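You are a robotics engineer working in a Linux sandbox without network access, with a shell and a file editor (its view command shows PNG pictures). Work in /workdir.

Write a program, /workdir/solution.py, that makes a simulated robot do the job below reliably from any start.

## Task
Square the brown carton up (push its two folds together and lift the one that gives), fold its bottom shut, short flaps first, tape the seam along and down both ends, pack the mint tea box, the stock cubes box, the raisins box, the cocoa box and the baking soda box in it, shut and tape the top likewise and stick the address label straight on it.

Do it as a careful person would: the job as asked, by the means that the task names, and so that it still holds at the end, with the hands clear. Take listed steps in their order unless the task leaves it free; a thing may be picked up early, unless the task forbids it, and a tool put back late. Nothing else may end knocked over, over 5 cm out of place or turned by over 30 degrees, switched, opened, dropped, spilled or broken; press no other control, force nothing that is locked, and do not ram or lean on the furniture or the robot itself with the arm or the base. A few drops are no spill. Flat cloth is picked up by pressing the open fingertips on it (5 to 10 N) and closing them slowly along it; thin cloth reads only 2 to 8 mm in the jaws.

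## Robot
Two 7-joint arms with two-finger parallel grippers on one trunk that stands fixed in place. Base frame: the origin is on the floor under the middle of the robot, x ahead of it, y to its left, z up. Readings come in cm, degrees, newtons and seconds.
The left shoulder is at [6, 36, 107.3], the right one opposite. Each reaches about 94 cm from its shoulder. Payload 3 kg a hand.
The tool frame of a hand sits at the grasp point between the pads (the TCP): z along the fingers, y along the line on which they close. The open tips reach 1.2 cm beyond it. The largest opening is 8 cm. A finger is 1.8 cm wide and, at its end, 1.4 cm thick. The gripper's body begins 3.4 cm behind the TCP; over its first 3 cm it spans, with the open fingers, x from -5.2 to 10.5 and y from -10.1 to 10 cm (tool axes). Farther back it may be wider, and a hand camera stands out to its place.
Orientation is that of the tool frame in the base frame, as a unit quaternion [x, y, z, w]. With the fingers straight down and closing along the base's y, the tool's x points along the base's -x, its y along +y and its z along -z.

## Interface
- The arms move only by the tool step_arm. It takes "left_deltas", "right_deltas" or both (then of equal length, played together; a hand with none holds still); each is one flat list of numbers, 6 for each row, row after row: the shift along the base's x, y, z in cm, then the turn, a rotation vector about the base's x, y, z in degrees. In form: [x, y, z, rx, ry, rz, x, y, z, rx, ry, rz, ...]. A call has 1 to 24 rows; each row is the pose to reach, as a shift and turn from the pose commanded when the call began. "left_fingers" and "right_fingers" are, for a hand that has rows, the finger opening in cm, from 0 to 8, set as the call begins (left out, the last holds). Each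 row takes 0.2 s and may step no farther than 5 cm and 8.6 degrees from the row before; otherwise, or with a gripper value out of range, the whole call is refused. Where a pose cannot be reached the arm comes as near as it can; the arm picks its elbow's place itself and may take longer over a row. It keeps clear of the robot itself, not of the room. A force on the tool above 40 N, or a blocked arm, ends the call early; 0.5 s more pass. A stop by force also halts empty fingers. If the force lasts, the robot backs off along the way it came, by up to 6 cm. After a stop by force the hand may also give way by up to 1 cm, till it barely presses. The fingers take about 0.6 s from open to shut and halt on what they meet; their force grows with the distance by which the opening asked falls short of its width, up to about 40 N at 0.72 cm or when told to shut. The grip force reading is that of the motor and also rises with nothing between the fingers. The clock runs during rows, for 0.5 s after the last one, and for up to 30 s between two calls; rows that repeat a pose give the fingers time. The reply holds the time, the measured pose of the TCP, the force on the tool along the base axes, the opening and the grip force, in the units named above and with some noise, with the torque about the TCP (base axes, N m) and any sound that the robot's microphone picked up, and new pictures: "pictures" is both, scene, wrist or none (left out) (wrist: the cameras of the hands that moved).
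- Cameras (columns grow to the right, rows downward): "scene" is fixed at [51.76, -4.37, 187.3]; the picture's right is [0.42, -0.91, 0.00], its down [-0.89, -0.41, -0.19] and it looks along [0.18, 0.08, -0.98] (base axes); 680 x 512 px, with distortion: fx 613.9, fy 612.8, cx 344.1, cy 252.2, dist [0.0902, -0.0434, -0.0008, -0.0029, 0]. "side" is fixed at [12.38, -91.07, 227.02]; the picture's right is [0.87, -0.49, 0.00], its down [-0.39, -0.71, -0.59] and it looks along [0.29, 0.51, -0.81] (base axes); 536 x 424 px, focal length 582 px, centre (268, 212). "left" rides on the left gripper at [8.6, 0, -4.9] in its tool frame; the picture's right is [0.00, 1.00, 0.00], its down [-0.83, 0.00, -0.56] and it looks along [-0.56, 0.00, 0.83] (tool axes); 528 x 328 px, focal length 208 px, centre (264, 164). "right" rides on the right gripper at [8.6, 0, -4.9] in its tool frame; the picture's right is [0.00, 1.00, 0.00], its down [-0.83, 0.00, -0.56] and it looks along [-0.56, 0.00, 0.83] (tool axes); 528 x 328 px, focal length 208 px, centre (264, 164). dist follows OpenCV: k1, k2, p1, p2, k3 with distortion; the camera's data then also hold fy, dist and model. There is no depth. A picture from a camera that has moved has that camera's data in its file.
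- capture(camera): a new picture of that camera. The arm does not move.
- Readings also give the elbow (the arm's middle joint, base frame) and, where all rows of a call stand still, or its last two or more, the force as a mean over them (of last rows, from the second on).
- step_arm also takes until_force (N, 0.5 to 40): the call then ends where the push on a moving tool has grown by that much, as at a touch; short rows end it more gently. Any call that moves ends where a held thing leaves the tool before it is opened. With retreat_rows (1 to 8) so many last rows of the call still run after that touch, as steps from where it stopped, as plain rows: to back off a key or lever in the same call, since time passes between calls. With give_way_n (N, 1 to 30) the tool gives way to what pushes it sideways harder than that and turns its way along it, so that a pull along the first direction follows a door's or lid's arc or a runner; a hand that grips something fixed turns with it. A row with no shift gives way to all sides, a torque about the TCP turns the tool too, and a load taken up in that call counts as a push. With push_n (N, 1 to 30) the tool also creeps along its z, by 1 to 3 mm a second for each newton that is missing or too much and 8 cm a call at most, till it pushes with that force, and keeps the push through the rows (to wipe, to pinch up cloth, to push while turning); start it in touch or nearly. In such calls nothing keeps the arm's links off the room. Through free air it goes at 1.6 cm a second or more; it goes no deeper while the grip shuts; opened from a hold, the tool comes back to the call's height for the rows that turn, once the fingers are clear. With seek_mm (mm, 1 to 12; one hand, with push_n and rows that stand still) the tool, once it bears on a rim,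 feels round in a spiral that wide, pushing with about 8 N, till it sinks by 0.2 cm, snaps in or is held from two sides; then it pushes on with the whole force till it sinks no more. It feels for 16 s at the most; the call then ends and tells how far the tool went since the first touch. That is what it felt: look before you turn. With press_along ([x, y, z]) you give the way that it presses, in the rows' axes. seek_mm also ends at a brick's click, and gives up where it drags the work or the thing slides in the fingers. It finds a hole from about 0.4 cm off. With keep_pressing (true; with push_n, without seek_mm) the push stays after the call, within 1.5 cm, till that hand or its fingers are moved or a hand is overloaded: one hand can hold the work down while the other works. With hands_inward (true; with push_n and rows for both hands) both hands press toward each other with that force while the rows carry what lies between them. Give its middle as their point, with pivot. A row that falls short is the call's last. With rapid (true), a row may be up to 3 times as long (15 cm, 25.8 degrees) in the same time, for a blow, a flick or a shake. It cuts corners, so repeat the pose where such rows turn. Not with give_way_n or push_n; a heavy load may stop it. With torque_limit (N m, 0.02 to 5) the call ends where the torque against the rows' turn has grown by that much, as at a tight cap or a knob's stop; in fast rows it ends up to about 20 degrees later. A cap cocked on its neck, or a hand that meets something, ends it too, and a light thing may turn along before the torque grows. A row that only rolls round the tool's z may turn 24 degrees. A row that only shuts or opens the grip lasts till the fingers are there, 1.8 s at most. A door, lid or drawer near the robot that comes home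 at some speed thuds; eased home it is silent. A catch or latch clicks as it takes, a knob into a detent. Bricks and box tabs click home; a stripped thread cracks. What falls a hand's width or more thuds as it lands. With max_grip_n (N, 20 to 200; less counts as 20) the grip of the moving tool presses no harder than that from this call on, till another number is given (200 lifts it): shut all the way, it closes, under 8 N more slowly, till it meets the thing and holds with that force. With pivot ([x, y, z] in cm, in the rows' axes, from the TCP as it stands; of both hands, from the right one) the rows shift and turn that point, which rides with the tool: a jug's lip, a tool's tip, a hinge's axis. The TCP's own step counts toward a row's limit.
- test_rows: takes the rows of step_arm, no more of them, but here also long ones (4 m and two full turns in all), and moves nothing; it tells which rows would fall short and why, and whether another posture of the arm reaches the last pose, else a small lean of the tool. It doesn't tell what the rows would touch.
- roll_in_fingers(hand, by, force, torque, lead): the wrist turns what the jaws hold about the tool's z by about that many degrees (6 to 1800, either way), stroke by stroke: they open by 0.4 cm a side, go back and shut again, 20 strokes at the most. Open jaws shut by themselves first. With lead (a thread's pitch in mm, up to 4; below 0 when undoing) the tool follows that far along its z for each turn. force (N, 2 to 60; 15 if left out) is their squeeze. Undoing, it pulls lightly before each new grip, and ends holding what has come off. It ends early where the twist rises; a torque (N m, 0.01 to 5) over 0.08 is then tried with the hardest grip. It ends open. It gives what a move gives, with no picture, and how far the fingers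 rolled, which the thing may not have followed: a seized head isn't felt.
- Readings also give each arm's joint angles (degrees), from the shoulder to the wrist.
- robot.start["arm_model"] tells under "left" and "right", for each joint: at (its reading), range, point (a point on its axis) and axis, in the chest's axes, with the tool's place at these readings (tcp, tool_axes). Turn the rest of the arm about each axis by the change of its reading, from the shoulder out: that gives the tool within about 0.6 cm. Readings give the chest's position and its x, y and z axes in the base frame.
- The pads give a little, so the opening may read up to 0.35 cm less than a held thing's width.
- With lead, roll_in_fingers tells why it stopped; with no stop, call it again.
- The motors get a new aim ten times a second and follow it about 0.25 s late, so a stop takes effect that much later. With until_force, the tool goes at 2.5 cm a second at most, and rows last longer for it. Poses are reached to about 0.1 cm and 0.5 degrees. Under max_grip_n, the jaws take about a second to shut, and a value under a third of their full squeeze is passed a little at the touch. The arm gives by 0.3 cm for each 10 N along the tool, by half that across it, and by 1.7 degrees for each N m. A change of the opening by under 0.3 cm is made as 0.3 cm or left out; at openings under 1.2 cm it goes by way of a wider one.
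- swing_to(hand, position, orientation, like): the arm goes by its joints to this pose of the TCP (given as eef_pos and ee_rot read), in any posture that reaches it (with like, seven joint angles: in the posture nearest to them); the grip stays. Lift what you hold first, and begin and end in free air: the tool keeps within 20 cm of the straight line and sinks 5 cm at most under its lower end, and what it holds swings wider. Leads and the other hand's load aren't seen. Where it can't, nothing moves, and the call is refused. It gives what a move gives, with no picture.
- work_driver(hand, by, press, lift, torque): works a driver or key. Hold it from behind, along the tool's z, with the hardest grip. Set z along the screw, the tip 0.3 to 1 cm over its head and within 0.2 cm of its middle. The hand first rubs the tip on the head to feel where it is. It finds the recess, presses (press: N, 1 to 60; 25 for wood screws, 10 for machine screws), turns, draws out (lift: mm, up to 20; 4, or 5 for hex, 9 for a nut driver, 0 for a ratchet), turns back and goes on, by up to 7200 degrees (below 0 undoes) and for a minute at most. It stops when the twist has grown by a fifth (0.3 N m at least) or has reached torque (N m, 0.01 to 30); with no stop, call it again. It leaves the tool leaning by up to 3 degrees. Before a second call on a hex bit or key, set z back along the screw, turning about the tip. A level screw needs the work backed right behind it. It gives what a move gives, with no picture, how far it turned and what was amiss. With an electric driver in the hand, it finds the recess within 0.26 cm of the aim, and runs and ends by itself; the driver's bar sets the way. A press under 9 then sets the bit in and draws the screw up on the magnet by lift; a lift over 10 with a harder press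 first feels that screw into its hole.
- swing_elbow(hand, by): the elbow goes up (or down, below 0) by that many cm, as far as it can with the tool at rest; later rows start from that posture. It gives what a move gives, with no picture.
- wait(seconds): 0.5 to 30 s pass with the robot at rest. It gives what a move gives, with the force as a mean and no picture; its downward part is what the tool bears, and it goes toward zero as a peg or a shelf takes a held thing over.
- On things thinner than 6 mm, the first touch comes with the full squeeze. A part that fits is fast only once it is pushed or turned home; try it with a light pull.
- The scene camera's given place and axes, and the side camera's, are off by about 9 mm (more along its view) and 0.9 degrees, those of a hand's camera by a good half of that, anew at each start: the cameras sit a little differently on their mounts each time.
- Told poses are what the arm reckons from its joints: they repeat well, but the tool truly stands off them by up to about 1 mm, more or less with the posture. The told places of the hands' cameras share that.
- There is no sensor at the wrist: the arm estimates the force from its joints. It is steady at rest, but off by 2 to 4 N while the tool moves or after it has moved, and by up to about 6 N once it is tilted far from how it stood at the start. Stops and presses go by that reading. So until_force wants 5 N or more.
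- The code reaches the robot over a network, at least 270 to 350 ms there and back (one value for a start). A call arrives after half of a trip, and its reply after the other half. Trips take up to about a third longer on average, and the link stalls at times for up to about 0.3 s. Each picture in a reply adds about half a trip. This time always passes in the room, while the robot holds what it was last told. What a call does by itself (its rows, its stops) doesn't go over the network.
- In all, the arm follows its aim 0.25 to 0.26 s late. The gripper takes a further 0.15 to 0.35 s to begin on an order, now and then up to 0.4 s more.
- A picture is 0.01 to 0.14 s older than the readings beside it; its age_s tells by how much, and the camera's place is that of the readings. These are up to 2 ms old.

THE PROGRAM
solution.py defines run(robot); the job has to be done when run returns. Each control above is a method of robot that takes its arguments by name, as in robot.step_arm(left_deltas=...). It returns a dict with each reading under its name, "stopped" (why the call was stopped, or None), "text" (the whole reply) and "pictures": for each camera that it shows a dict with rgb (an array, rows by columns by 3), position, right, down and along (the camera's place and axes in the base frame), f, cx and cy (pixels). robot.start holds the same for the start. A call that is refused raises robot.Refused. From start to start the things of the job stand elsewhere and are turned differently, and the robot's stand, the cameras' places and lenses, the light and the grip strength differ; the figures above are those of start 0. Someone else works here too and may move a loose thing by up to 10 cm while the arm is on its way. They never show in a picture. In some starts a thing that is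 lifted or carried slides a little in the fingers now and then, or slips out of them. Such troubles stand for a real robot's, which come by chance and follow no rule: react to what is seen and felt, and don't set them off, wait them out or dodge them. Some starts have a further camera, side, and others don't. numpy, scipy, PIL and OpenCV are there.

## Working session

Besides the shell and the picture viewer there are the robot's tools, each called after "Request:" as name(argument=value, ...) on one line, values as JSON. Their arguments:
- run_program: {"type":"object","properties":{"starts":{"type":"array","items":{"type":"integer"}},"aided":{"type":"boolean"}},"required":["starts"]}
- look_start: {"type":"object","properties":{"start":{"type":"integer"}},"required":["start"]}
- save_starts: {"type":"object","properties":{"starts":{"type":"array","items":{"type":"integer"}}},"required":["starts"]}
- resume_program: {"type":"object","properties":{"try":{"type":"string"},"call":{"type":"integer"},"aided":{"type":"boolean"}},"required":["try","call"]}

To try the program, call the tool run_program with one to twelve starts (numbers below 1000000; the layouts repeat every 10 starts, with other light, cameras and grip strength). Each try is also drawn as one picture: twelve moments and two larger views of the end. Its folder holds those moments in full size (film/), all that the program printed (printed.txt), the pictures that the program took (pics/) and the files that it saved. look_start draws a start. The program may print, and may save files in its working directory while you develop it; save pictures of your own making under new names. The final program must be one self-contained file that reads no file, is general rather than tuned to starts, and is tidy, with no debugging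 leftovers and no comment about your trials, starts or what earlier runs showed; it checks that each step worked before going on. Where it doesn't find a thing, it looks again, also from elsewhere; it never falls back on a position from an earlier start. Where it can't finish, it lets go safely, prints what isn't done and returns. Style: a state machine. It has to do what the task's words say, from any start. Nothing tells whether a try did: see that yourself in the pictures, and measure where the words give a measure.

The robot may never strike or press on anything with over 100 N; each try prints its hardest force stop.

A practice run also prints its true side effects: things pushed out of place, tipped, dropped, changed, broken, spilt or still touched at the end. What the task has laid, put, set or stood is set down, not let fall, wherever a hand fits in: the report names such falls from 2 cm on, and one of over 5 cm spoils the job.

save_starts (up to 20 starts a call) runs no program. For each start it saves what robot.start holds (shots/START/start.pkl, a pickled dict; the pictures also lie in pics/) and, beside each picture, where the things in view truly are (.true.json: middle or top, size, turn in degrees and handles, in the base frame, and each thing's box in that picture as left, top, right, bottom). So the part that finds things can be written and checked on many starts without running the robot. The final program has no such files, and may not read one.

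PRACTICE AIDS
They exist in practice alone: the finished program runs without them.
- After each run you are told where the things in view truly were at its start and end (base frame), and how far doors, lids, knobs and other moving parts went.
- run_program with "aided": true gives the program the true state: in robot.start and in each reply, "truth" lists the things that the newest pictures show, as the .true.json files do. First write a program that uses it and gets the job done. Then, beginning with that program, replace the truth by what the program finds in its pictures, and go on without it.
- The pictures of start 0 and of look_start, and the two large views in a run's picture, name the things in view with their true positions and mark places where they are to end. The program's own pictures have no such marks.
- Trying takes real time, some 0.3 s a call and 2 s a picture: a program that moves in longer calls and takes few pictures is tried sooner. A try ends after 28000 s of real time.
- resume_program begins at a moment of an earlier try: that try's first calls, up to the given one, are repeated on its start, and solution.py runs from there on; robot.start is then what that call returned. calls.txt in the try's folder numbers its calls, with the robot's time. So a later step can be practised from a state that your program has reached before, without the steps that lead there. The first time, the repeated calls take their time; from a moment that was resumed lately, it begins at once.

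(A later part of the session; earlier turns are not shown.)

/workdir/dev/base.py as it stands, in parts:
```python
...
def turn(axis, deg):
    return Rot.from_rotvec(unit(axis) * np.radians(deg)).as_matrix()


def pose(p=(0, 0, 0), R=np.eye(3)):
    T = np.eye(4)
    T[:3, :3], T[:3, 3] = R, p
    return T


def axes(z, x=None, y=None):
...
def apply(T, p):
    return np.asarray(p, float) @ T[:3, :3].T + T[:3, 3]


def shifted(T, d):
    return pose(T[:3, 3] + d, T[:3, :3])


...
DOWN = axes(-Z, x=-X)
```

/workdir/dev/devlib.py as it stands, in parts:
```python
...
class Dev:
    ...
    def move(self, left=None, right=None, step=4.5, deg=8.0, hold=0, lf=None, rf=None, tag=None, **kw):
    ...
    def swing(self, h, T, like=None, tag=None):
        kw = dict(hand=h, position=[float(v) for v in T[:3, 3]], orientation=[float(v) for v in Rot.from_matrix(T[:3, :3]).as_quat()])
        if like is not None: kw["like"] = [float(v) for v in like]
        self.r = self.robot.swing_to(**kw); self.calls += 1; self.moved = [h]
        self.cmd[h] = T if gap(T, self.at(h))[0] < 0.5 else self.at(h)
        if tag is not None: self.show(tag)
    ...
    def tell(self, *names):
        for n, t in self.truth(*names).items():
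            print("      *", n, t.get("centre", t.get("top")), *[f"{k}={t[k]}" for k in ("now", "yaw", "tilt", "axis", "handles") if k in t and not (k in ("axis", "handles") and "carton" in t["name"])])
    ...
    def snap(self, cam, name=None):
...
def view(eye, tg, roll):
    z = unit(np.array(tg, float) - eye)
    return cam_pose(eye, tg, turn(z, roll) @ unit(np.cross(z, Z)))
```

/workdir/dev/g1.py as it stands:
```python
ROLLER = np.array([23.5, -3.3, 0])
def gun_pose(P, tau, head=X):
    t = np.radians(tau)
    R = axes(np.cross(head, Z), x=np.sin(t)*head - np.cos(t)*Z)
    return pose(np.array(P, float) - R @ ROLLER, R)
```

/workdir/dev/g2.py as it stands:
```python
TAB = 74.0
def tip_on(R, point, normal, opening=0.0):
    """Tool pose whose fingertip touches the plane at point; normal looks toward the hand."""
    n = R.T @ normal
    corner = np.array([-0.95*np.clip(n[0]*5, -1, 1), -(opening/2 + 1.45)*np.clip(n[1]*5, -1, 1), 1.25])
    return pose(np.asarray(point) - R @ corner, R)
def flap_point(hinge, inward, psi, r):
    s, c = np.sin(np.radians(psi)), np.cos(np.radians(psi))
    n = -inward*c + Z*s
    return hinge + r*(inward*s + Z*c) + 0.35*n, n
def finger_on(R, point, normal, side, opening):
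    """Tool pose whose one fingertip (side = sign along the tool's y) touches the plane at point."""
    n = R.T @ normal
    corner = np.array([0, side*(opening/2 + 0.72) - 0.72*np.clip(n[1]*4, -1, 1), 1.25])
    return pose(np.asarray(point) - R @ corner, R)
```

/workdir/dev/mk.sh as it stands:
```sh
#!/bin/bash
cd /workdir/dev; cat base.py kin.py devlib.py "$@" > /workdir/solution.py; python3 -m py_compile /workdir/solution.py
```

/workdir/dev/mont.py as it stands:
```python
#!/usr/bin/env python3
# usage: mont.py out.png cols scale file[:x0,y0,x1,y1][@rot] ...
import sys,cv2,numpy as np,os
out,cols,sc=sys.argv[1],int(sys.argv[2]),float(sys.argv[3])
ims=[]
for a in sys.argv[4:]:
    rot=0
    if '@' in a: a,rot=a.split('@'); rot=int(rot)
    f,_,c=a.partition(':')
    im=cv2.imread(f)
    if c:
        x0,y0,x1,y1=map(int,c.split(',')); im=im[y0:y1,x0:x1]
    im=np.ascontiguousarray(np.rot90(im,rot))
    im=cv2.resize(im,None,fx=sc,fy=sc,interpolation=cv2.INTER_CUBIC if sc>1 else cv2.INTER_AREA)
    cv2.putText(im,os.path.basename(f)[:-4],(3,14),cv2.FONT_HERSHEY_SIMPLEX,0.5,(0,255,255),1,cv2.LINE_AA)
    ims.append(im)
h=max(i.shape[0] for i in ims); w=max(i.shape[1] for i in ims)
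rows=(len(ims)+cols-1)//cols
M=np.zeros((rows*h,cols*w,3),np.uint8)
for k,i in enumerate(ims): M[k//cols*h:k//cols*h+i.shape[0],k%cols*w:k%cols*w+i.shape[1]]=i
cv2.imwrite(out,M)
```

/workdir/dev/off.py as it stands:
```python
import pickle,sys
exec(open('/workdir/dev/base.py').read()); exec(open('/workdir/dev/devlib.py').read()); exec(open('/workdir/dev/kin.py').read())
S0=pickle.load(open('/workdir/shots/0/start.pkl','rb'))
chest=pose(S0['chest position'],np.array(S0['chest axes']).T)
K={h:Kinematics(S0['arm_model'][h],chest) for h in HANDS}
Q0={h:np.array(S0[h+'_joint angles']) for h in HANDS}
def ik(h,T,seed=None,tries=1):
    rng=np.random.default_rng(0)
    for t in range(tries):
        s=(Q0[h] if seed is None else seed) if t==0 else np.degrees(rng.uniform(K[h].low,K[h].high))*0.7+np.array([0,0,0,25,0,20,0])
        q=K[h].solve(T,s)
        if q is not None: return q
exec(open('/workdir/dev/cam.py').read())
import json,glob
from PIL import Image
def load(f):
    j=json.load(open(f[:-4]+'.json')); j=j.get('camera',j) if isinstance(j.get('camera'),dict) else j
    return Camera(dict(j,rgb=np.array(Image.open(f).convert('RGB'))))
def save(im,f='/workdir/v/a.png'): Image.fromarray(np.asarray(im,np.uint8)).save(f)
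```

```bash
cd /workdir; cat > dev/e19.py <<'EOF'
def run(robot):
    d = Dev(robot)
    Gun = pose([61.0, -17.7, 76.9], turn(Z, -7))
    G = Gun @ pose([4.8, 0, -0.2], DOWN)
    d.move(left=pose([45, 30, 108], DOWN), right=[shifted(G, Z*28-X*8), shifted(G, Z*6)], tag="over")
    d.move(right=shifted(G, Z*0.1), step=1, hold=2, tag="down")
    d.move(rf=4, hold=3); d.move(right=shifted(G, Z*12), rf=4, tag="up")
    Lb = pose([74.1, -33.5, 81.5], turn(Z, -5))
    end = apply(Lb, [-5.7, 0, 0])
    d.move(right=[shifted(G, Z*16), pose(end + [-5, 0, 4], turn(Y, -50) @ axes(-Z, x=X))], rf=8, hold=2, tag="look"); d.snap("right"); d.tell("gun", "label")
    d.move(right=[pose(end + [-5, 0, 8], turn(Y, -20) @ axes(-Z, x=-Y)), pose(end + [-4, 0, 1], turn(Z, -5) @ turn(Y, -50) @ axes(-Z, x=-Y))], rf=4, hold=2, tag="look"); d.snap("right"); d.tell("gun", "label")
EOF
dev/mk.sh g1.py g2.py e19.py; cd dev;  python3 - <<'EOF'
exec(open('off.py').read())
end=np.array([68.4,-33,81.5])
print(ik('right',pose(end + [-5, 0, 4], turn(Y, -50) @ axes(-Z, x=X)),seed=[20,20,0,90,0,70,-150]))
print(ik('right',pose(end + [-4, 0, 1], turn(Y, -50) @ axes(-Z, x=-Y))))
print(ik('right',pose(end + [-4, 0, 1], turn(Y, -50) @ axes(-Z, x=Y)),tries=5))
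EOF
```

```text
None
[ -30.33   31.46   30.45  124.1  -162.     23.31   59.23]
[-121.73  -42.66  130.52  124.37  160.84   23.93  -37.94]
```

```bash
cd /workdir; cat > dev/e19.py <<'EOF'
def run(robot):
    d = Dev(robot)
    Gun = pose([61.0, -17.7, 76.9], turn(Z, -7))
    G = Gun @ pose([4.8, 0, -0.2], DOWN)
    d.move(left=pose([45, 30, 108], DOWN), right=[shifted(G, Z*28-X*8), shifted(G, Z*6)], tag="over")
    d.move(right=shifted(G, Z*0.1), step=1, hold=2, tag="down")
    d.move(rf=4, hold=3); d.move(right=shifted(G, Z*12), rf=4, tag="up")
    Lb = pose([74.1, -33.5, 81.5], turn(Z, -5))
    end = apply(Lb, [-5.7, 0, 0])
    d.move(right=[shifted(G, Z*16), pose(end + [0, 0, 4], turn(Y, -25) @ DOWN)], rf=8, hold=2, tag="look"); d.snap("right"); d.tell("gun", "label")
    d.move(right=[pose(end + [-5, 0, 8], turn(Y, -20) @ axes(-Z, x=-Y)), pose(end + [-3, 0, 1], turn(Z, -5) @ turn(Y, -50) @ axes(-Z, x=-Y))], rf=4, hold=2, tag="look"); d.snap("right"); d.tell("gun", "label"); print(d.r["right_joint angles"])
EOF
dev/mk.sh g1.py g2.py e19.py
```

```text
(no output)
```

Request:
resume_program(try="runs/029_start1", call=93, aided=true)

```text
start 1: the program ran to its end; ended at 247 s after 8 calls; force stops 0; side effects: none; picture: runs/031_start1/film.png
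truly, at the start (base frame, cm): brown carton middle [71.0, 15.5, 74.2], turned -90.0 degrees; mint tea box middle [83.2, 30.3, 76.0], turned 168.0 degrees; brown carton inside top [66.5, 15.5, 81.8], turned -90.0 degrees; stock cubes box middle [59.7, 45.1, 75.3], turned 111.0 degrees; raisins box middle [69.4, 36.4, 75.6], turned 167.0 degrees; cocoa box middle [82.6, 39.1, 76.0], turned 175.0 degrees; baking soda box middle [89.3, 21.3, 75.5], turned -49.0 degrees; address label middle [74.1, -33.5, 81.5], turned -95.0 degrees; brown carton back bottom flap middle [62.1, 0.5, 75.1], turned to 0.0 degrees (shut 90.0, open 0.0); green tape gun middle [70.5, -17.2, 76.9], turned -7.0 degrees; brown carton left bottom flap middle [62.5, 19.0, 74.8], turned to 0.0 degrees (shut 90.0, open 0.0); brown carton back wall middle [71.0, 0.5, 75.1], turned to 178.0 degrees (shut 90.0, open 0.0); brown carton front bottom flap middle [62.1, 15.5, 74.2], turned to 0.0 degrees (shut 90.0, open 0.0); brown carton left wall middle [71.0, 19.0, 74.8], turned to 2.0 degrees (shut 90.0, open 0.0); label feeder middle [76.7, -33.7, 77.7], turned -95.0 degrees; brown carton back top flap middle [79.9, 0.5, 75.1], turned to 0.0 degrees (shut 90.0, open 0.0)
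truly, at the end (base frame, cm): brown carton middle [64.7, 13.2, 86.6], turned -178.0 degrees; mint tea box middle [83.2, 30.3, 76.0], turned 168.0 degrees; brown carton inside top [65.0, 5.6, 91.1], turned -178.0 degrees; stock cubes box middle [59.7, 45.1, 75.3], turned 111.0 degrees; raisins box middle [69.4, 36.4, 75.6], turned 167.0 degrees; cocoa box middle [82.6, 39.1, 76.0], turned 175.0 degrees; baking soda box middle [89.3, 21.3, 75.5], turned -49.0 degrees; address label middle [74.1, -33.5, 81.5], turned -95.0 degrees; label feeder middle [76.7, -33.7, 77.7], turned -95.0 degrees; yellow ramekin middle [61.0, -48.0, 75.6], turned -90.0 degrees; green tape gun middle [70.8, -17.3, 76.9], turned -7.0 degrees; yellow ramekin middle [77.0, -46.5, 75.6], turned -90.0 degrees; blue dessert bowl middle [69.5, -56.5, 76.6], turned -90.0 degrees; drawer peg middle [59.0, -61.9, 78.9], turned -90.0 degrees; blue dessert bowl middle [84.5, -56.5, 76.6], turned -90.0 degrees; brown carton back wall middle [64.6, -2.1, 86.6], turned to 92.5 degrees (shut 90.0, open 0.0)
truly, parts that move: brown carton back bottom flap turns from 90 (shut) to 0 (open) degrees: 0 at the start, 0 to 90.3 on the way, 90.2 at the end; brown carton left bottom flap turns from 90 (shut) to 0 (open) degrees: 0 at the start, 0 to 91.8 on the way, 91.8 at the end; brown carton back wall turns from 90 (shut) to 0 (open) degrees: 178 at the start, 92.5 to 178 on the way, 92.5 at the end; brown carton front bottom flap turns from 90 (shut) to 0 (open) degrees: 0 at the start, 0 to 90.4 on the way, 90.3 at the end; brown carton left wall turns from 90 (shut) to 0 (open) degrees: 2 at the start, 2 to 87.5 on the way, 87.5 at the end; brown carton back top flap turns from 90 (shut) to 0 (open) degrees: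 0 at the start, 0 to 0 on the way, 0 at the end; brown carton right bottom flap turns from 90 (shut) to 0 (open) degrees: 92 at the start, 91.9 to 92 on the way, 91.9 at the end; brown carton left top flap turns from 90 (shut) to 0 (open) degrees: 0 at the start, 0 to 0 on the way, 0 at the end
[over] #1 t=232.6 | l p=[ 45.01  30.03 107.99] e=0.03,0.3 F=[ 0.2 -0.2  0.6] o=8.0 | r p=[ 65.75 -18.28  82.69] e=0.02,0.4 F=[-2.1  1.  -3.6] o=2.21
[down] #2 t=235.0 | r p=[ 65.79 -18.25  76.81] e=0.04,1.0 F=[-2.2 -0.6 -2.1] o=2.21
[up] #4 t=238.5 | r p=[ 65.73 -18.25  88.71] e=0.05,0.2 F=[-1.3  1.  -1.8] o=3.99
[look] #5 t=240.7 | r p=[ 68.45 -32.99  85.51] e=0.03,0.4 F=[-0.5 -0.7 -1.2] o=8.0
      * address label [74.1, -33.5, 81.5] yaw=-95.0 tilt=0
      * label feeder [76.7, -33.7, 77.7] yaw=-95.0 tilt=0
      * green tape gun [70.8, -17.3, 76.9] yaw=-7.0 tilt=0 handles=[[61.3, -17.9, 76.9]]
[look] #7 t=246.6 | r p=[ 65.44 -32.95  82.48] e=0.06,0.2 F=[-2.   0.3 -1.5] o=3.99
      * address label [74.1, -33.5, 81.5] yaw=-95.0 tilt=0
      * label feeder [76.7, -33.7, 77.7] yaw=-95.0 tilt=0
      * green tape gun [70.8, -17.3, 76.9] yaw=-7.0 tilt=0 handles=[[61.3, -17.9, 76.9]]
[-98.4, -76.8, 112.8, 125.9, 148.6, 33.7, -167.1]
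```

```bash
cd /workdir; P=runs/031_start1/pics; tail -2 runs/031_start1/calls.txt; python3 dev/mont.py v/a.png 2 1.9 $(ls $P/*right.png | tail -2)
```

```text
100 246.6 s step_arm
101 247.0 s capture
```

View /workdir/v/a.png

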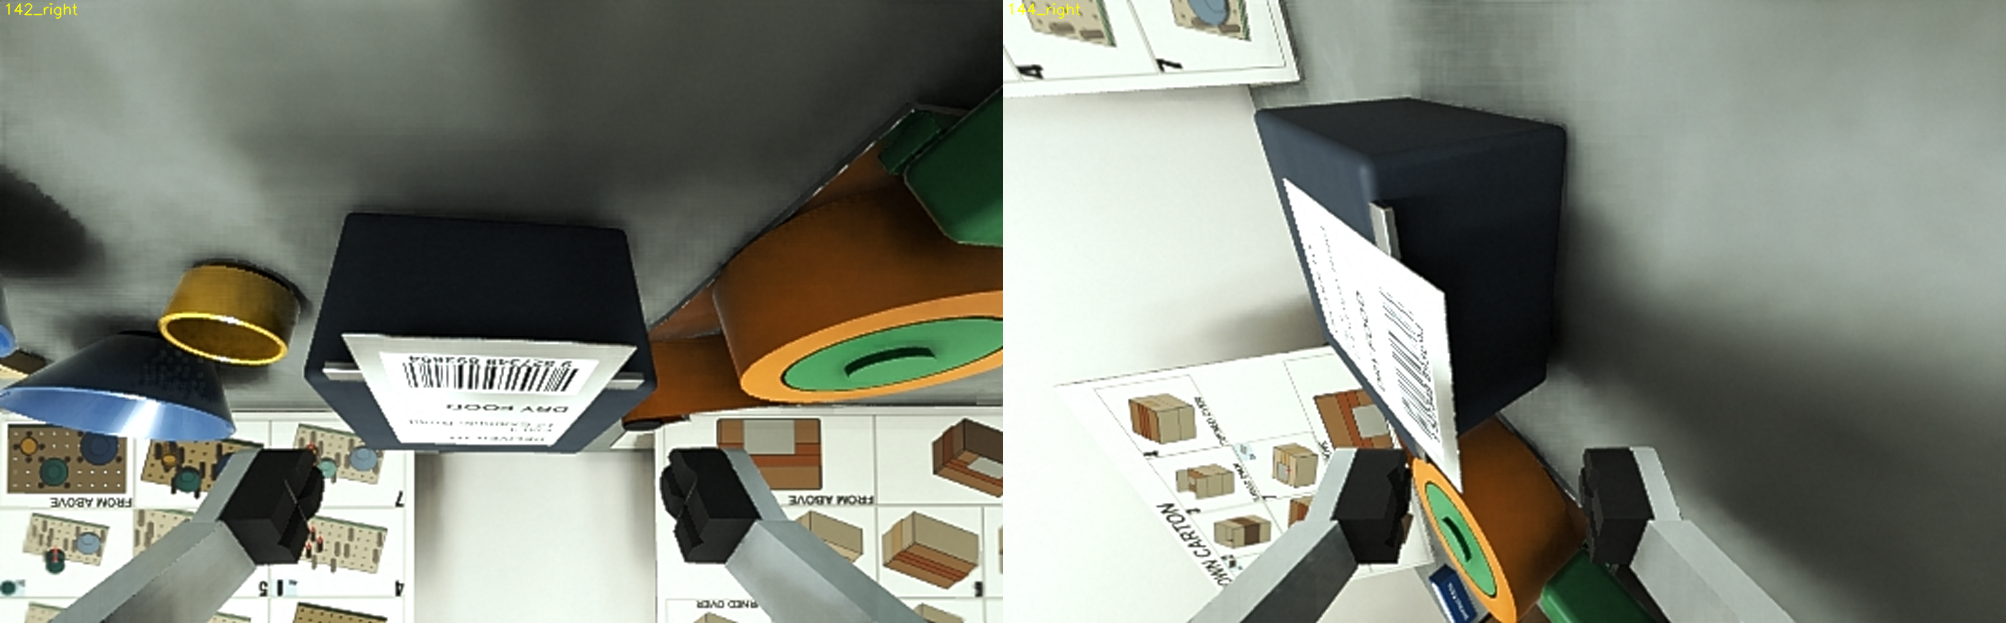

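```bash
cd /workdir; cat > dev/e20.py <<'EOF'
def run(robot):
    d = Dev(robot)
    Lb = pose([74.1, -33.5, 81.5], turn(Z, -5))
    R = turn(Y, -55) @ axes(-Z, x=-Y)
    def tip(x, z, R=R): return Lb @ pose(np.array([-5.7 + x, 0, z]) - 1.25 * R[:, 2], R)
    d.move(right=tip(1.6, 0.1), rf=3, step=1, hold=2, tag="at"); d.snap("right")
    d.move(rf=0, hold=4, tag="grip"); d.snap("right"); d.tell("label")
    d.move(right=tip(1.6, 1.5), step=0.5, hold=2, tag="up"); d.snap("right"); d.tell("label")
    d.move(right=tip(1.6, 5), step=0.5, hold=2, tag="up"); d.snap("right"); d.tell("label")
    d.move(right=tip(-2, 12), step=1, hold=2, tag="up"); d.snap("right"); d.tell("label")
    d.move(right=tip(-4, 18, turn(Y, -80) @ axes(-Z, x=-Y)), step=1, hold=2, tag="up"); d.snap("right"); d.tell("label")
EOF
dev/mk.sh g1.py g2.py e20.py
```

```text
(no output)
```

Request:
resume_program(try="runs/031_start1", call=101, aided=true)

```text
start 1: the program ran to its end; ended at 264 s after 12 calls; force stops 0; side effects: lp label is still touched; picture: runs/032_start1/film.png
truly, at the start (base frame, cm): brown carton middle [71.0, 15.5, 74.2], turned -90.0 degrees; mint tea box middle [83.2, 30.3, 76.0], turned 168.0 degrees; brown carton inside top [66.5, 15.5, 81.8], turned -90.0 degrees; stock cubes box middle [59.7, 45.1, 75.3], turned 111.0 degrees; raisins box middle [69.4, 36.4, 75.6], turned 167.0 degrees; cocoa box middle [82.6, 39.1, 76.0], turned 175.0 degrees; baking soda box middle [89.3, 21.3, 75.5], turned -49.0 degrees; address label middle [74.1, -33.5, 81.5], turned -95.0 degrees; brown carton back bottom flap middle [62.1, 0.5, 75.1], turned to 0.0 degrees (shut 90.0, open 0.0); green tape gun middle [70.5, -17.2, 76.9], turned -7.0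 degrees; brown carton left bottom flap middle [62.5, 19.0, 74.8], turned to 0.0 degrees (shut 90.0, open 0.0); brown carton back wall middle [71.0, 0.5, 75.1], turned to 178.0 degrees (shut 90.0, open 0.0); brown carton front bottom flap middle [62.1, 15.5, 74.2], turned to 0.0 degrees (shut 90.0, open 0.0); brown carton left wall middle [71.0, 19.0, 74.8], turned to 2.0 degrees (shut 90.0, open 0.0); label feeder middle [76.7, -33.7, 77.7], turned -95.0 degrees; brown carton back top flap middle [79.9, 0.5, 75.1], turned to 0.0 degrees (shut 90.0, open 0.0)
truly, at the end (base frame, cm): brown carton middle [64.7, 13.2, 86.6], turned -178.0 degrees; mint tea box middle [83.2, 30.3, 76.0], turned 168.0 degrees; brown carton inside top [65.0, 5.6, 91.1], turned -178.0 degrees; stock cubes box middle [59.7, 45.1, 75.3], turned 111.0 degrees; raisins box middle [69.4, 36.4, 75.6], turned 167.0 degrees; cocoa box middle [82.6, 39.1, 76.0], turned 175.0 degrees; baking soda box middle [89.3, 21.3, 75.5], turned -49.0 degrees; address label middle [68.6, -33.0, 96.4], turned -95.0 degrees; label feeder middle [76.8, -33.7, 77.7], turned -95.0 degrees; yellow ramekin middle [61.0, -48.0, 75.6], turned -90.0 degrees; green tape gun middle [70.8, -17.3, 76.9], turned -7.0 degrees; yellow ramekin middle [77.0, -46.5, 75.6], turned -90.0 degrees; brown carton right bottom flap middle [57.3, 5.1, 91.2], turned to 91.9 degrees (shut 90.0, open 0.0); brown carton back wall middle [64.6, -2.1, 86.6], turned to 92.5 degrees (shut 90.0, open 0.0); brown carton front bottom flap middle [64.9, 9.4, 91.7], turned to 90.3 degrees (shut 90.0, open 0.0); blue dessert bowl middle [69.5, -56.5, 76.6], turned -90.0 degrees
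truly, parts that move: brown carton back bottom flap turns from 90 (shut) to 0 (open) degrees: 0 at the start, 0 to 90.2 on the way, 90.2 at the end; brown carton left bottom flap turns from 90 (shut) to 0 (open) degrees: 0 at the start, 0 to 91.8 on the way, 91.8 at the end; brown carton back wall turns from 90 (shut) to 0 (open) degrees: 178 at the start, 92.5 to 178 on the way, 92.5 at the end; brown carton front bottom flap turns from 90 (shut) to 0 (open) degrees: 0 at the start, 0 to 90.3 on the way, 90.3 at the end; brown carton left wall turns from 90 (shut) to 0 (open) degrees: 2 at the start, 2 to 87.5 on the way, 87.5 at the end; brown carton back top flap turns from 90 (shut) to 0 (open) degrees: 0 at the start, 0 to 0 on the way, 0 at the end; brown carton right bottom flap turns from 90 (shut) to 0 (open) degrees: 91.9 at the start, 91.9 to 91.9 on the way, 91.9 at the end; brown carton right wall turns from 90 (shut) to 0 (open) degrees: 87.5 at the start, 87.5 to 87.5 on the way, 87.5 at the end
[at] #1 t=249.2 | r p=[ 69.01 -33.    82.27] e=0.07,0.2 F=[-1.8 -0.8 -1.3] o=3.0
[grip] #3 t=252.0 | r p=[ 68.75 -33.06  82.75] e=0.50,0.7 F=[-7.8  0.8  7.7] o=0.4
      * address label [74.3, -33.5, 82.0] yaw=-95.0 tilt=0
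      * label feeder [76.8, -33.7, 77.7] yaw=-95.0 tilt=0
[up] #5 t=254.4 | r p=[ 68.95 -33.04  83.69] e=0.05,0.2 F=[-3.5 -0.3 -3.8] o=0.02
      * address label [74.3, -33.5, 82.6] yaw=-95.0 tilt=0
      * label feeder [76.8, -33.7, 77.7] yaw=-95.0 tilt=0
[up] #7 t=257.6 | r p=[ 68.99 -33.13  87.17] e=0.09,0.2 F=[-3.  -0.9 -3.1] o=0.04
      * address label [73.9, -33.5, 84.3] yaw=-95.0 tilt=31
      * label feeder [76.8, -33.7, 77.7] yaw=-95.0 tilt=0
[up] #9 t=260.9 | r p=[ 65.4  -32.79  94.17] e=0.07,0.2 F=[-2.8  0.1 -1.4] o=0.04
      * address label [69.5, -33.1, 90.2] yaw=-95.0 tilt=47
      * label feeder [76.8, -33.7, 77.7] yaw=-95.0 tilt=0
[up] #11 t=263.6 | r p=[ 63.61 -32.54  98.93] e=0.88,5.4 F=[-2.9 -0.2 -3.9] o=0.04
    right hand out of reach, approached as far as the arm can: row 6 (row 6: joint 2, 5 at its end (1 is at the shoulder); short by 0.
      * address label [68.6, -33.0, 96.4] yaw=-95.0 tilt=30
      * label feeder [76.8, -33.7, 77.7] yaw=-95.0 tilt=0
```

```bash
cd /workdir; P=runs/032_start1/pics; tail -2 runs/032_start1/calls.txt; python3 dev/mont.py v/a.png 3 1.2 $(ls $P/*right.png | tail -6)
```

```text
112 263.6 s step_arm
113 263.9 s capture
```

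View /workdir/v/a.png

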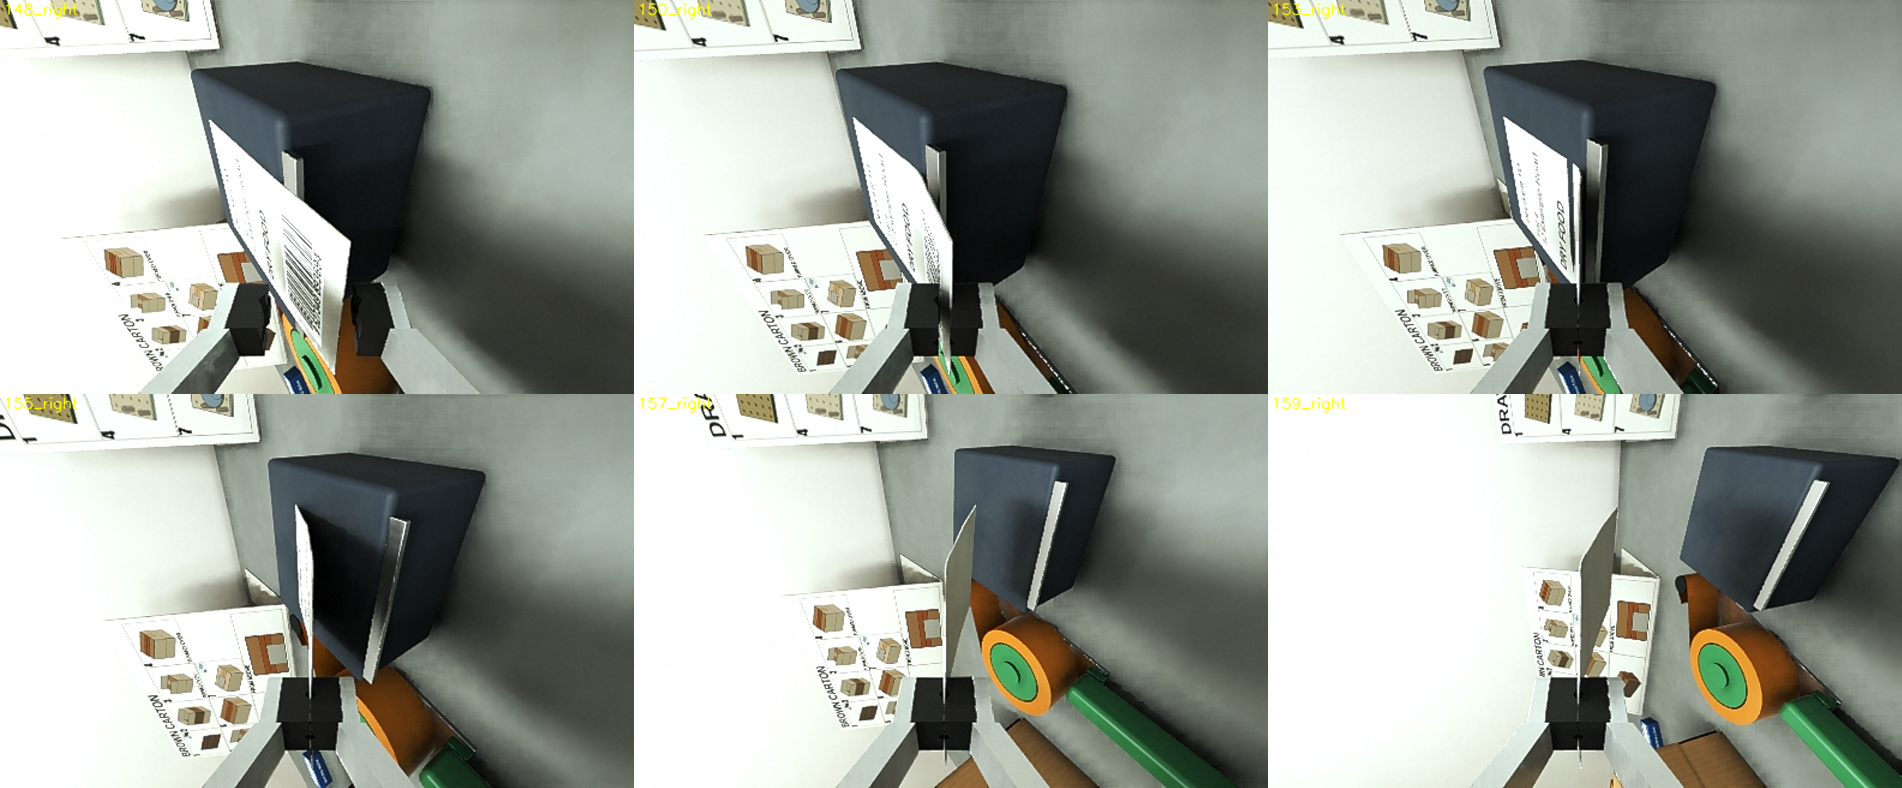

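View /workdir/runs/032_start1/film.png

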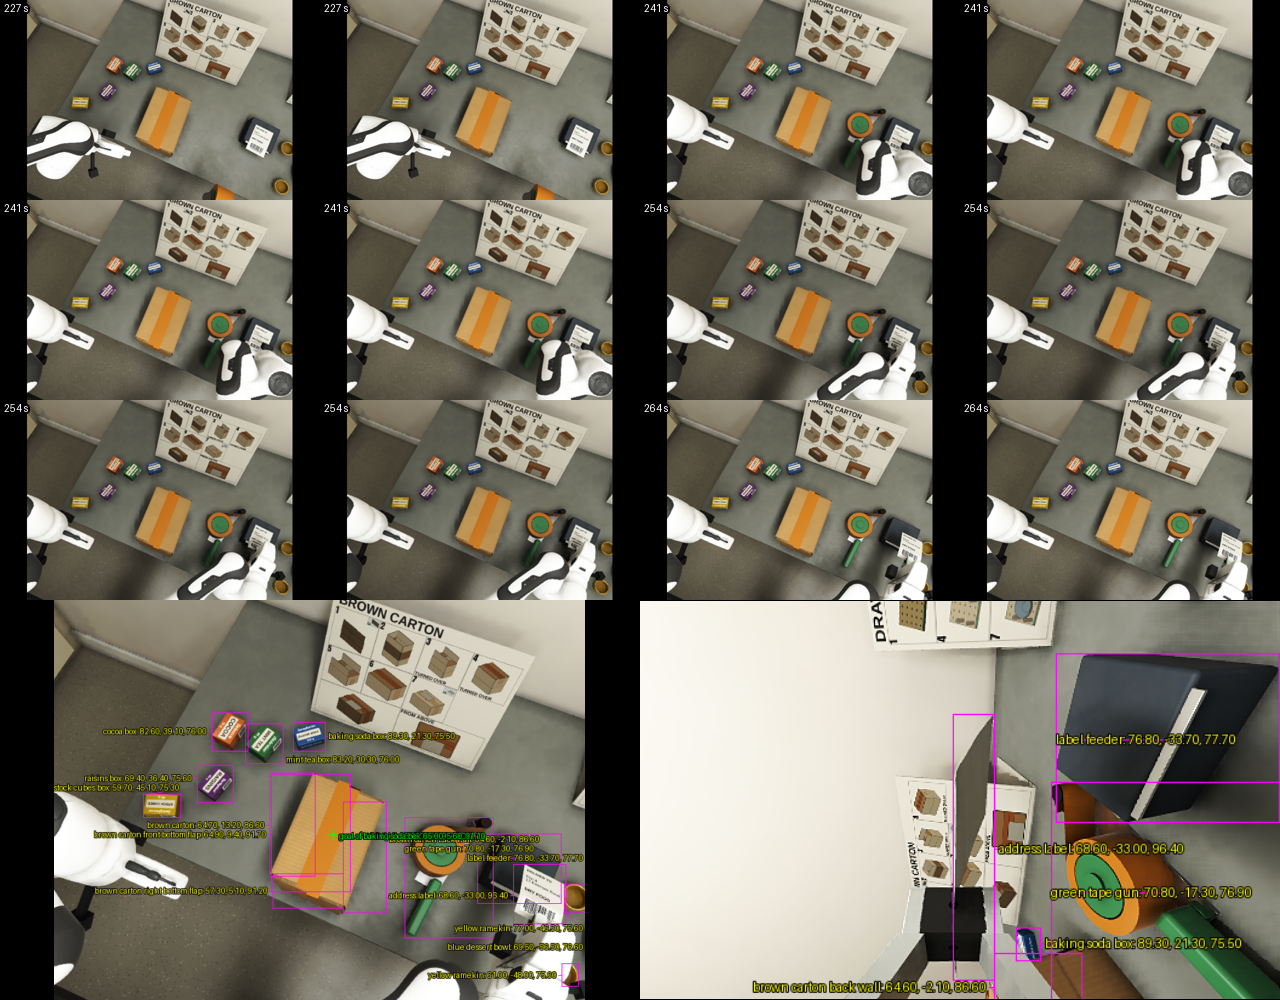

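```bash
cd /workdir/dev; python3 - <<'EOF'
exec(open('off.py').read())
c=load('../runs/027_start1/pics/137_left.png')
im=c.rgb[20:280,380:528]
a=cv2.resize(np.rot90(im,1),None,fx=4,fy=4,interpolation=cv2.INTER_CUBIC)
c=load('../runs/027_start1/pics/135_left.png')
b=cv2.resize(np.rot90(c.rgb[0:260,380:528],1),None,fx=4,fy=4,interpolation=cv2.INTER_CUBIC)
save(np.vstack([a,b]))
EOF
```

```text
(no output)
```

View /workdir/v/a.png

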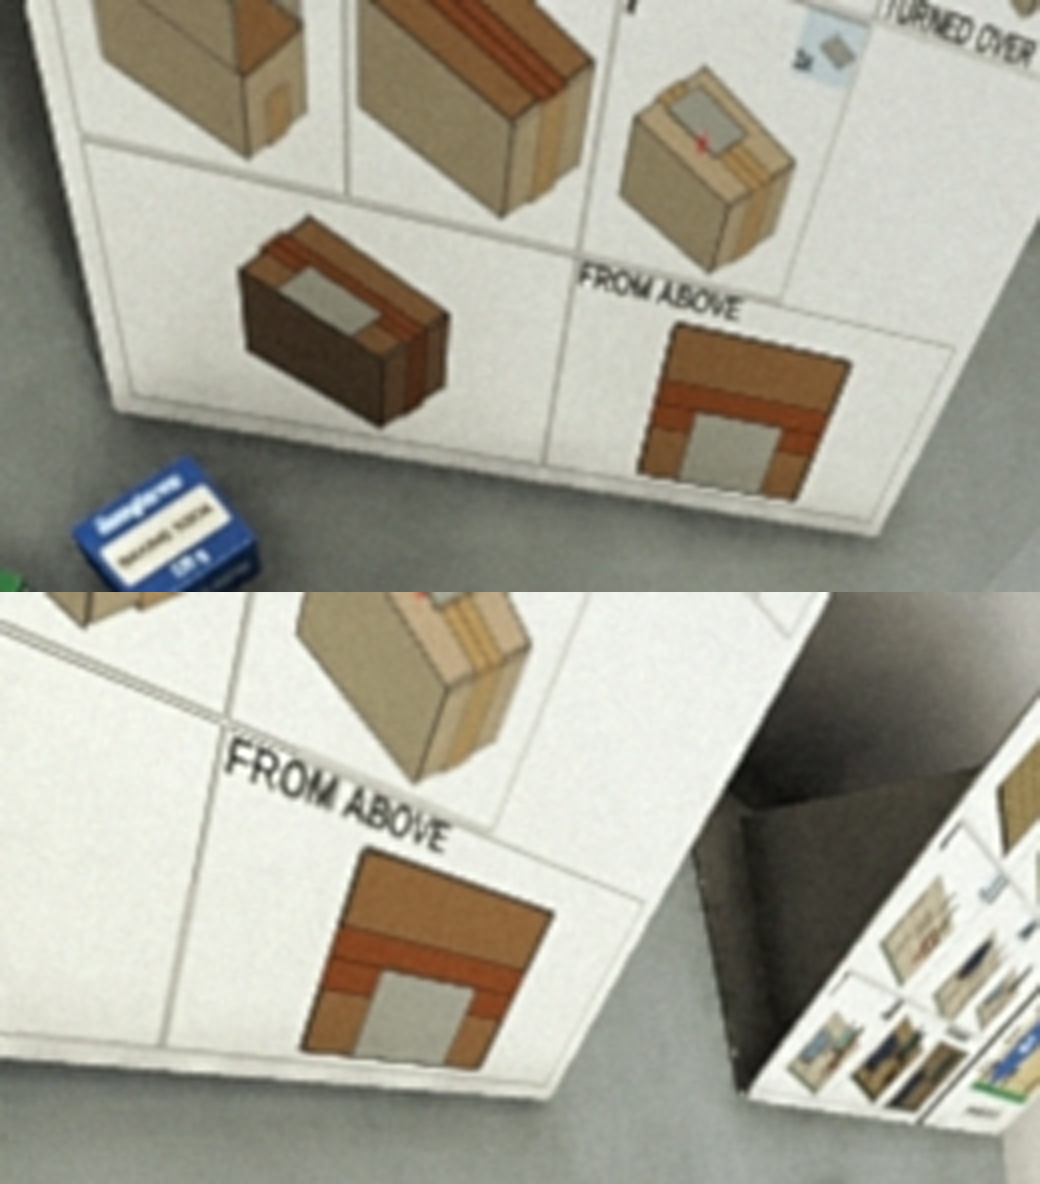

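```bash
cd /workdir; tail -14 runs/032_start1/calls.txt | tr '\n' ';'; cat > dev/e21.py <<'EOF'
def run(robot):
    d = Dev(robot)
    Lb = pose([65.0, 5.6, 92.05], turn(Z, 2)) @ pose([0, -3.7, 0])
    def tip(x, z, pitch=55):
        R = turn(Y, -pitch) @ axes(-Z, x=-Y)
        return Lb @ pose(np.array([-5.7 + x, 0, z]) - 1.25 * R[:, 2], R)
    d.move(right=shifted(d.cmd["right"], Z*10), step=2, tag="up")
    d.swing("right", tip(1.8, 12), like=[30, 10, 0, 130, 0, -15, -50], tag="swing"); print(d.r["right_joint angles"])
    d.move(left=view([62,26,100],[65,2,93],150), lf=8, hold=2, tag="obs"); d.snap("left"); d.tell("label")
    for x, z in ((4.5, 8), (4.3, 6.5), (3.2, 5), (2.6, 3.5), (2.2, 2.2)):
        d.move(right=tip(x, z), step=0.5, hold=2, tag=f"z{z}"); d.snap("left"); d.tell("label")
    d.move(rf=2, hold=4, tag="open"); d.snap("left"); d.tell("label")
    d.move(right=tip(-3, 2.8), step=0.5, hold=2, tag="back"); d.snap("left"); d.tell("label")
    d.move(right=tip(-8, 8), step=2, hold=2, tag="back"); d.snap("left"); d.tell("label")
EOF
dev/mk.sh g1.py g2.py e21.py; cd dev; python3 - <<'EOF'
exec(open('off.py').read())
print(S0['arm_model']['right']['range'],S0['arm_model']['left']['range'])
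T=view([62,26,100],[65,2,93],150); print(T[:3,3],T[:3,2],ik('left',T))
print(ik('right',pose([60,2,105],turn(Y, -55) @ axes(-Z, x=-Y)),seed=[30, 10, 0, 130, 0, -15, -50]))
EOF
```

```text
100 246.6 s step_arm;101 247.0 s capture;102 249.2 s step_arm;103 249.6 s capture;104 252.0 s step_arm;105 252.4 s capture;106 254.4 s step_arm;107 254.8 s capture;108 257.6 s step_arm;109 258.0 s capture;110 260.9 s step_arm;111 261.3 s capture;112 263.6 s step_arm;113 263.9 s capture;[[-164.0, 164.0], [-99.0, 99.0], [-164.0, 164.0], [6.0, 174.0], [-164.0, 164.0], [-33.0, 179.0], [-209.0, 119.0]] [[-164.0, 164.0], [-99.0, 99.0], [-164.0, 164.0], [6.0, 174.0], [-164.0, 164.0], [-33.0, 179.0], [-209.0, 119.0]]
[ 65.34  16.75 101.14] [-0.2  -0.69 -0.7 ] [ 17.37  22.09 -12.88 102.21  51.55  75.85 -81.4 ]
[113.69  53.55 -77.36 122.93  50.5    7.11 -76.71]
```

Request:
resume_program(try="runs/032_start1", call=111, aided=true)

```text
start 1: the program ran to its end; ended at 299 s after 20 calls; force stops 0; side effects: none; picture: runs/033_start1/film.png
truly, at the start (base frame, cm): brown carton middle [71.0, 15.5, 74.2], turned -90.0 degrees; mint tea box middle [83.2, 30.3, 76.0], turned 168.0 degrees; brown carton inside top [66.5, 15.5, 81.8], turned -90.0 degrees; stock cubes box middle [59.7, 45.1, 75.3], turned 111.0 degrees; raisins box middle [69.4, 36.4, 75.6], turned 167.0 degrees; cocoa box middle [82.6, 39.1, 76.0], turned 175.0 degrees; baking soda box middle [89.3, 21.3, 75.5], turned -49.0 degrees; address label middle [74.1, -33.5, 81.5], turned -95.0 degrees; brown carton back bottom flap middle [62.1, 0.5, 75.1], turned to 0.0 degrees (shut 90.0, open 0.0); green tape gun middle [70.5, -17.2, 76.9], turned -7.0 degrees; brown carton left bottom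 flap middle [62.5, 19.0, 74.8], turned to 0.0 degrees (shut 90.0, open 0.0); brown carton back wall middle [71.0, 0.5, 75.1], turned to 178.0 degrees (shut 90.0, open 0.0); brown carton front bottom flap middle [62.1, 15.5, 74.2], turned to 0.0 degrees (shut 90.0, open 0.0); brown carton left wall middle [71.0, 19.0, 74.8], turned to 2.0 degrees (shut 90.0, open 0.0); label feeder middle [76.7, -33.7, 77.7], turned -95.0 degrees; brown carton back top flap middle [79.9, 0.5, 75.1], turned to 0.0 degrees (shut 90.0, open 0.0)
truly, at the end (base frame, cm): brown carton middle [65.1, 13.2, 86.6], turned -178.0 degrees; mint tea box middle [83.2, 30.3, 76.0], turned 168.0 degrees; brown carton inside top [65.4, 5.5, 91.1], turned -178.0 degrees; stock cubes box middle [59.7, 45.1, 75.3], turned 111.0 degrees; raisins box middle [69.4, 36.4, 75.6], turned 167.0 degrees; cocoa box middle [82.6, 39.1, 76.0], turned 175.0 degrees; baking soda box middle [89.3, 21.3, 75.5], turned -49.0 degrees; address label middle [65.6, 1.8, 92.0], turned -88.0 degrees; brown carton front bottom flap middle [65.3, 9.4, 91.7], turned to 90.3 degrees (shut 90.0, open 0.0); brown carton right bottom flap middle [57.7, 5.0, 91.2], turned to 91.8 degrees (shut 90.0, open 0.0); brown carton right wall middle [53.9, 5.0, 86.6], turned to 87.4 degrees (shut 90.0, open 0.0); brown carton left bottom flap middle [72.4, 5.9, 91.2], turned to 91.6 degrees (shut 90.0, open 0.0); brown carton back bottom flap middle [64.9, 1.6, 91.7], turned to 90.1 degrees (shut 90.0, open 0.0); brown carton back wall middle [65.1, -2.2, 86.6], turned to 92.6 degrees (shut 90.0, open 0.0); brown carton left wall middle [76.3, 5.9, 86.6], turned to 87.4 degrees (shut 90.0, open 0.0); brown carton right top flap middle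 [53.9, 5.1, 78.2], turned to -0.0 degrees (shut 90.0, open 0.0)
truly, parts that move: brown carton back bottom flap turns from 90 (shut) to 0 (open) degrees: 0 at the start, 0 to 90.2 on the way, 90.1 at the end; brown carton left bottom flap turns from 90 (shut) to 0 (open) degrees: 0 at the start, 0 to 91.8 on the way, 91.6 at the end; brown carton back wall turns from 90 (shut) to 0 (open) degrees: 178 at the start, 92.5 to 178 on the way, 92.6 at the end; brown carton front bottom flap turns from 90 (shut) to 0 (open) degrees: 0 at the start, 0 to 90.3 on the way, 90.3 at the end; brown carton left wall turns from 90 (shut) to 0 (open) degrees: 2 at the start, 2 to 87.5 on the way, 87.4 at the end; brown carton back top flap turns from 90 (shut) to 0 (open) degrees: 0 at the start, 0 to 0.8 on the way, 0.6 at the end; brown carton right bottom flap turns from 90 (shut) to 0 (open) degrees: 91.9 at the start, 91.8 to 91.9 on the way, 91.8 at the end; brown carton right wall turns from 90 (shut) to 0 (open) degrees: 87.5 at the start, 87.4 to 87.5 on the way, 87.4 at the end
[up] #1 t=263.3 | r p=[ 65.37 -32.75 104.12] e=0.08,0.1 F=[-1.4 -0.2 -3.3] o=0.04
[swing] #2 t=271.4 | r p=[ 60.18   1.76 104.75] e=0.04,0.2 F=[-1.9 -1.9 -4. ] o=0.04
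[89.9, 18.0, -58.3, 119.8, -75.2, 15.5, 15.8]
[obs] #3 t=274.7 | l p=[ 65.33  16.77 101.11] e=0.04,0.1 F=[ 0.3  0.8 -0.6] o=8.0
      * address label [64.2, 1.9, 100.8] yaw=-88.0 tilt=47
[z8] #5 t=278.6 | r p=[ 62.92   1.84 100.73] e=0.04,0.2 F=[-2.1  0.5  0.9] o=0.04
      * address label [67.0, 2.0, 96.8] yaw=-88.0 tilt=47
[z6.5] #7 t=281.2 | r p=[62.71  1.84 99.26] e=0.02,0.2 F=[-2.5 -0.3  0.6] o=0.04
      * address label [67.0, 2.0, 95.6] yaw=-88.0 tilt=43
[z5] #9 t=283.8 | r p=[61.66  1.75 97.77] e=0.06,0.2 F=[-1.8  0.4 -1. ] o=0.04
      * address label [66.5, 2.0, 94.8] yaw=-88.0 tilt=32
[z3.5] #11 t=286.3 | r p=[60.97  1.76 96.28] e=0.04,0.2 F=[-1.5  1.3 -0.6] o=0.04
      * address label [66.1, 2.0, 94.1] yaw=-88.0 tilt=22
[z2.2] #13 t=288.6 | r p=[60.51  1.64 95.12] e=0.21,1.0 F=[-1.   1.2  7.6] o=0.04
      * address label [65.8, 1.9, 93.5] yaw=-88.0 tilt=11
[open] #15 t=292.1 | r p=[60.57  1.64 95.08] e=0.16,1.3 F=[-2.6 -0.1  0.4] o=2.04
      * address label [65.8, 1.8, 93.0] yaw=-88.0 tilt=11
[back] #17 t=296.1 | r p=[55.41  1.56 95.55] e=0.02,0.2 F=[-1.6 -0.3 -1.6] o=2.04
      * address label [65.6, 1.8, 92.0] yaw=-88.0 tilt=1
[back] #19 t=298.6 | r p=[ 50.45   1.4  100.75] e=0.04,0.2 F=[-1.5  0.9 -1.1] o=2.04
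      * address label [65.6, 1.8, 92.0] yaw=-88.0 tilt=1
```

```bash
cd /workdir; P=runs/033_start1/pics; tail -2 runs/033_start1/calls.txt; python3 dev/mont.py v/a.png 3 1.2 $(ls $P/*left.png | tail -9)
```

```text
130 298.6 s step_arm
131 299.0 s capture
```

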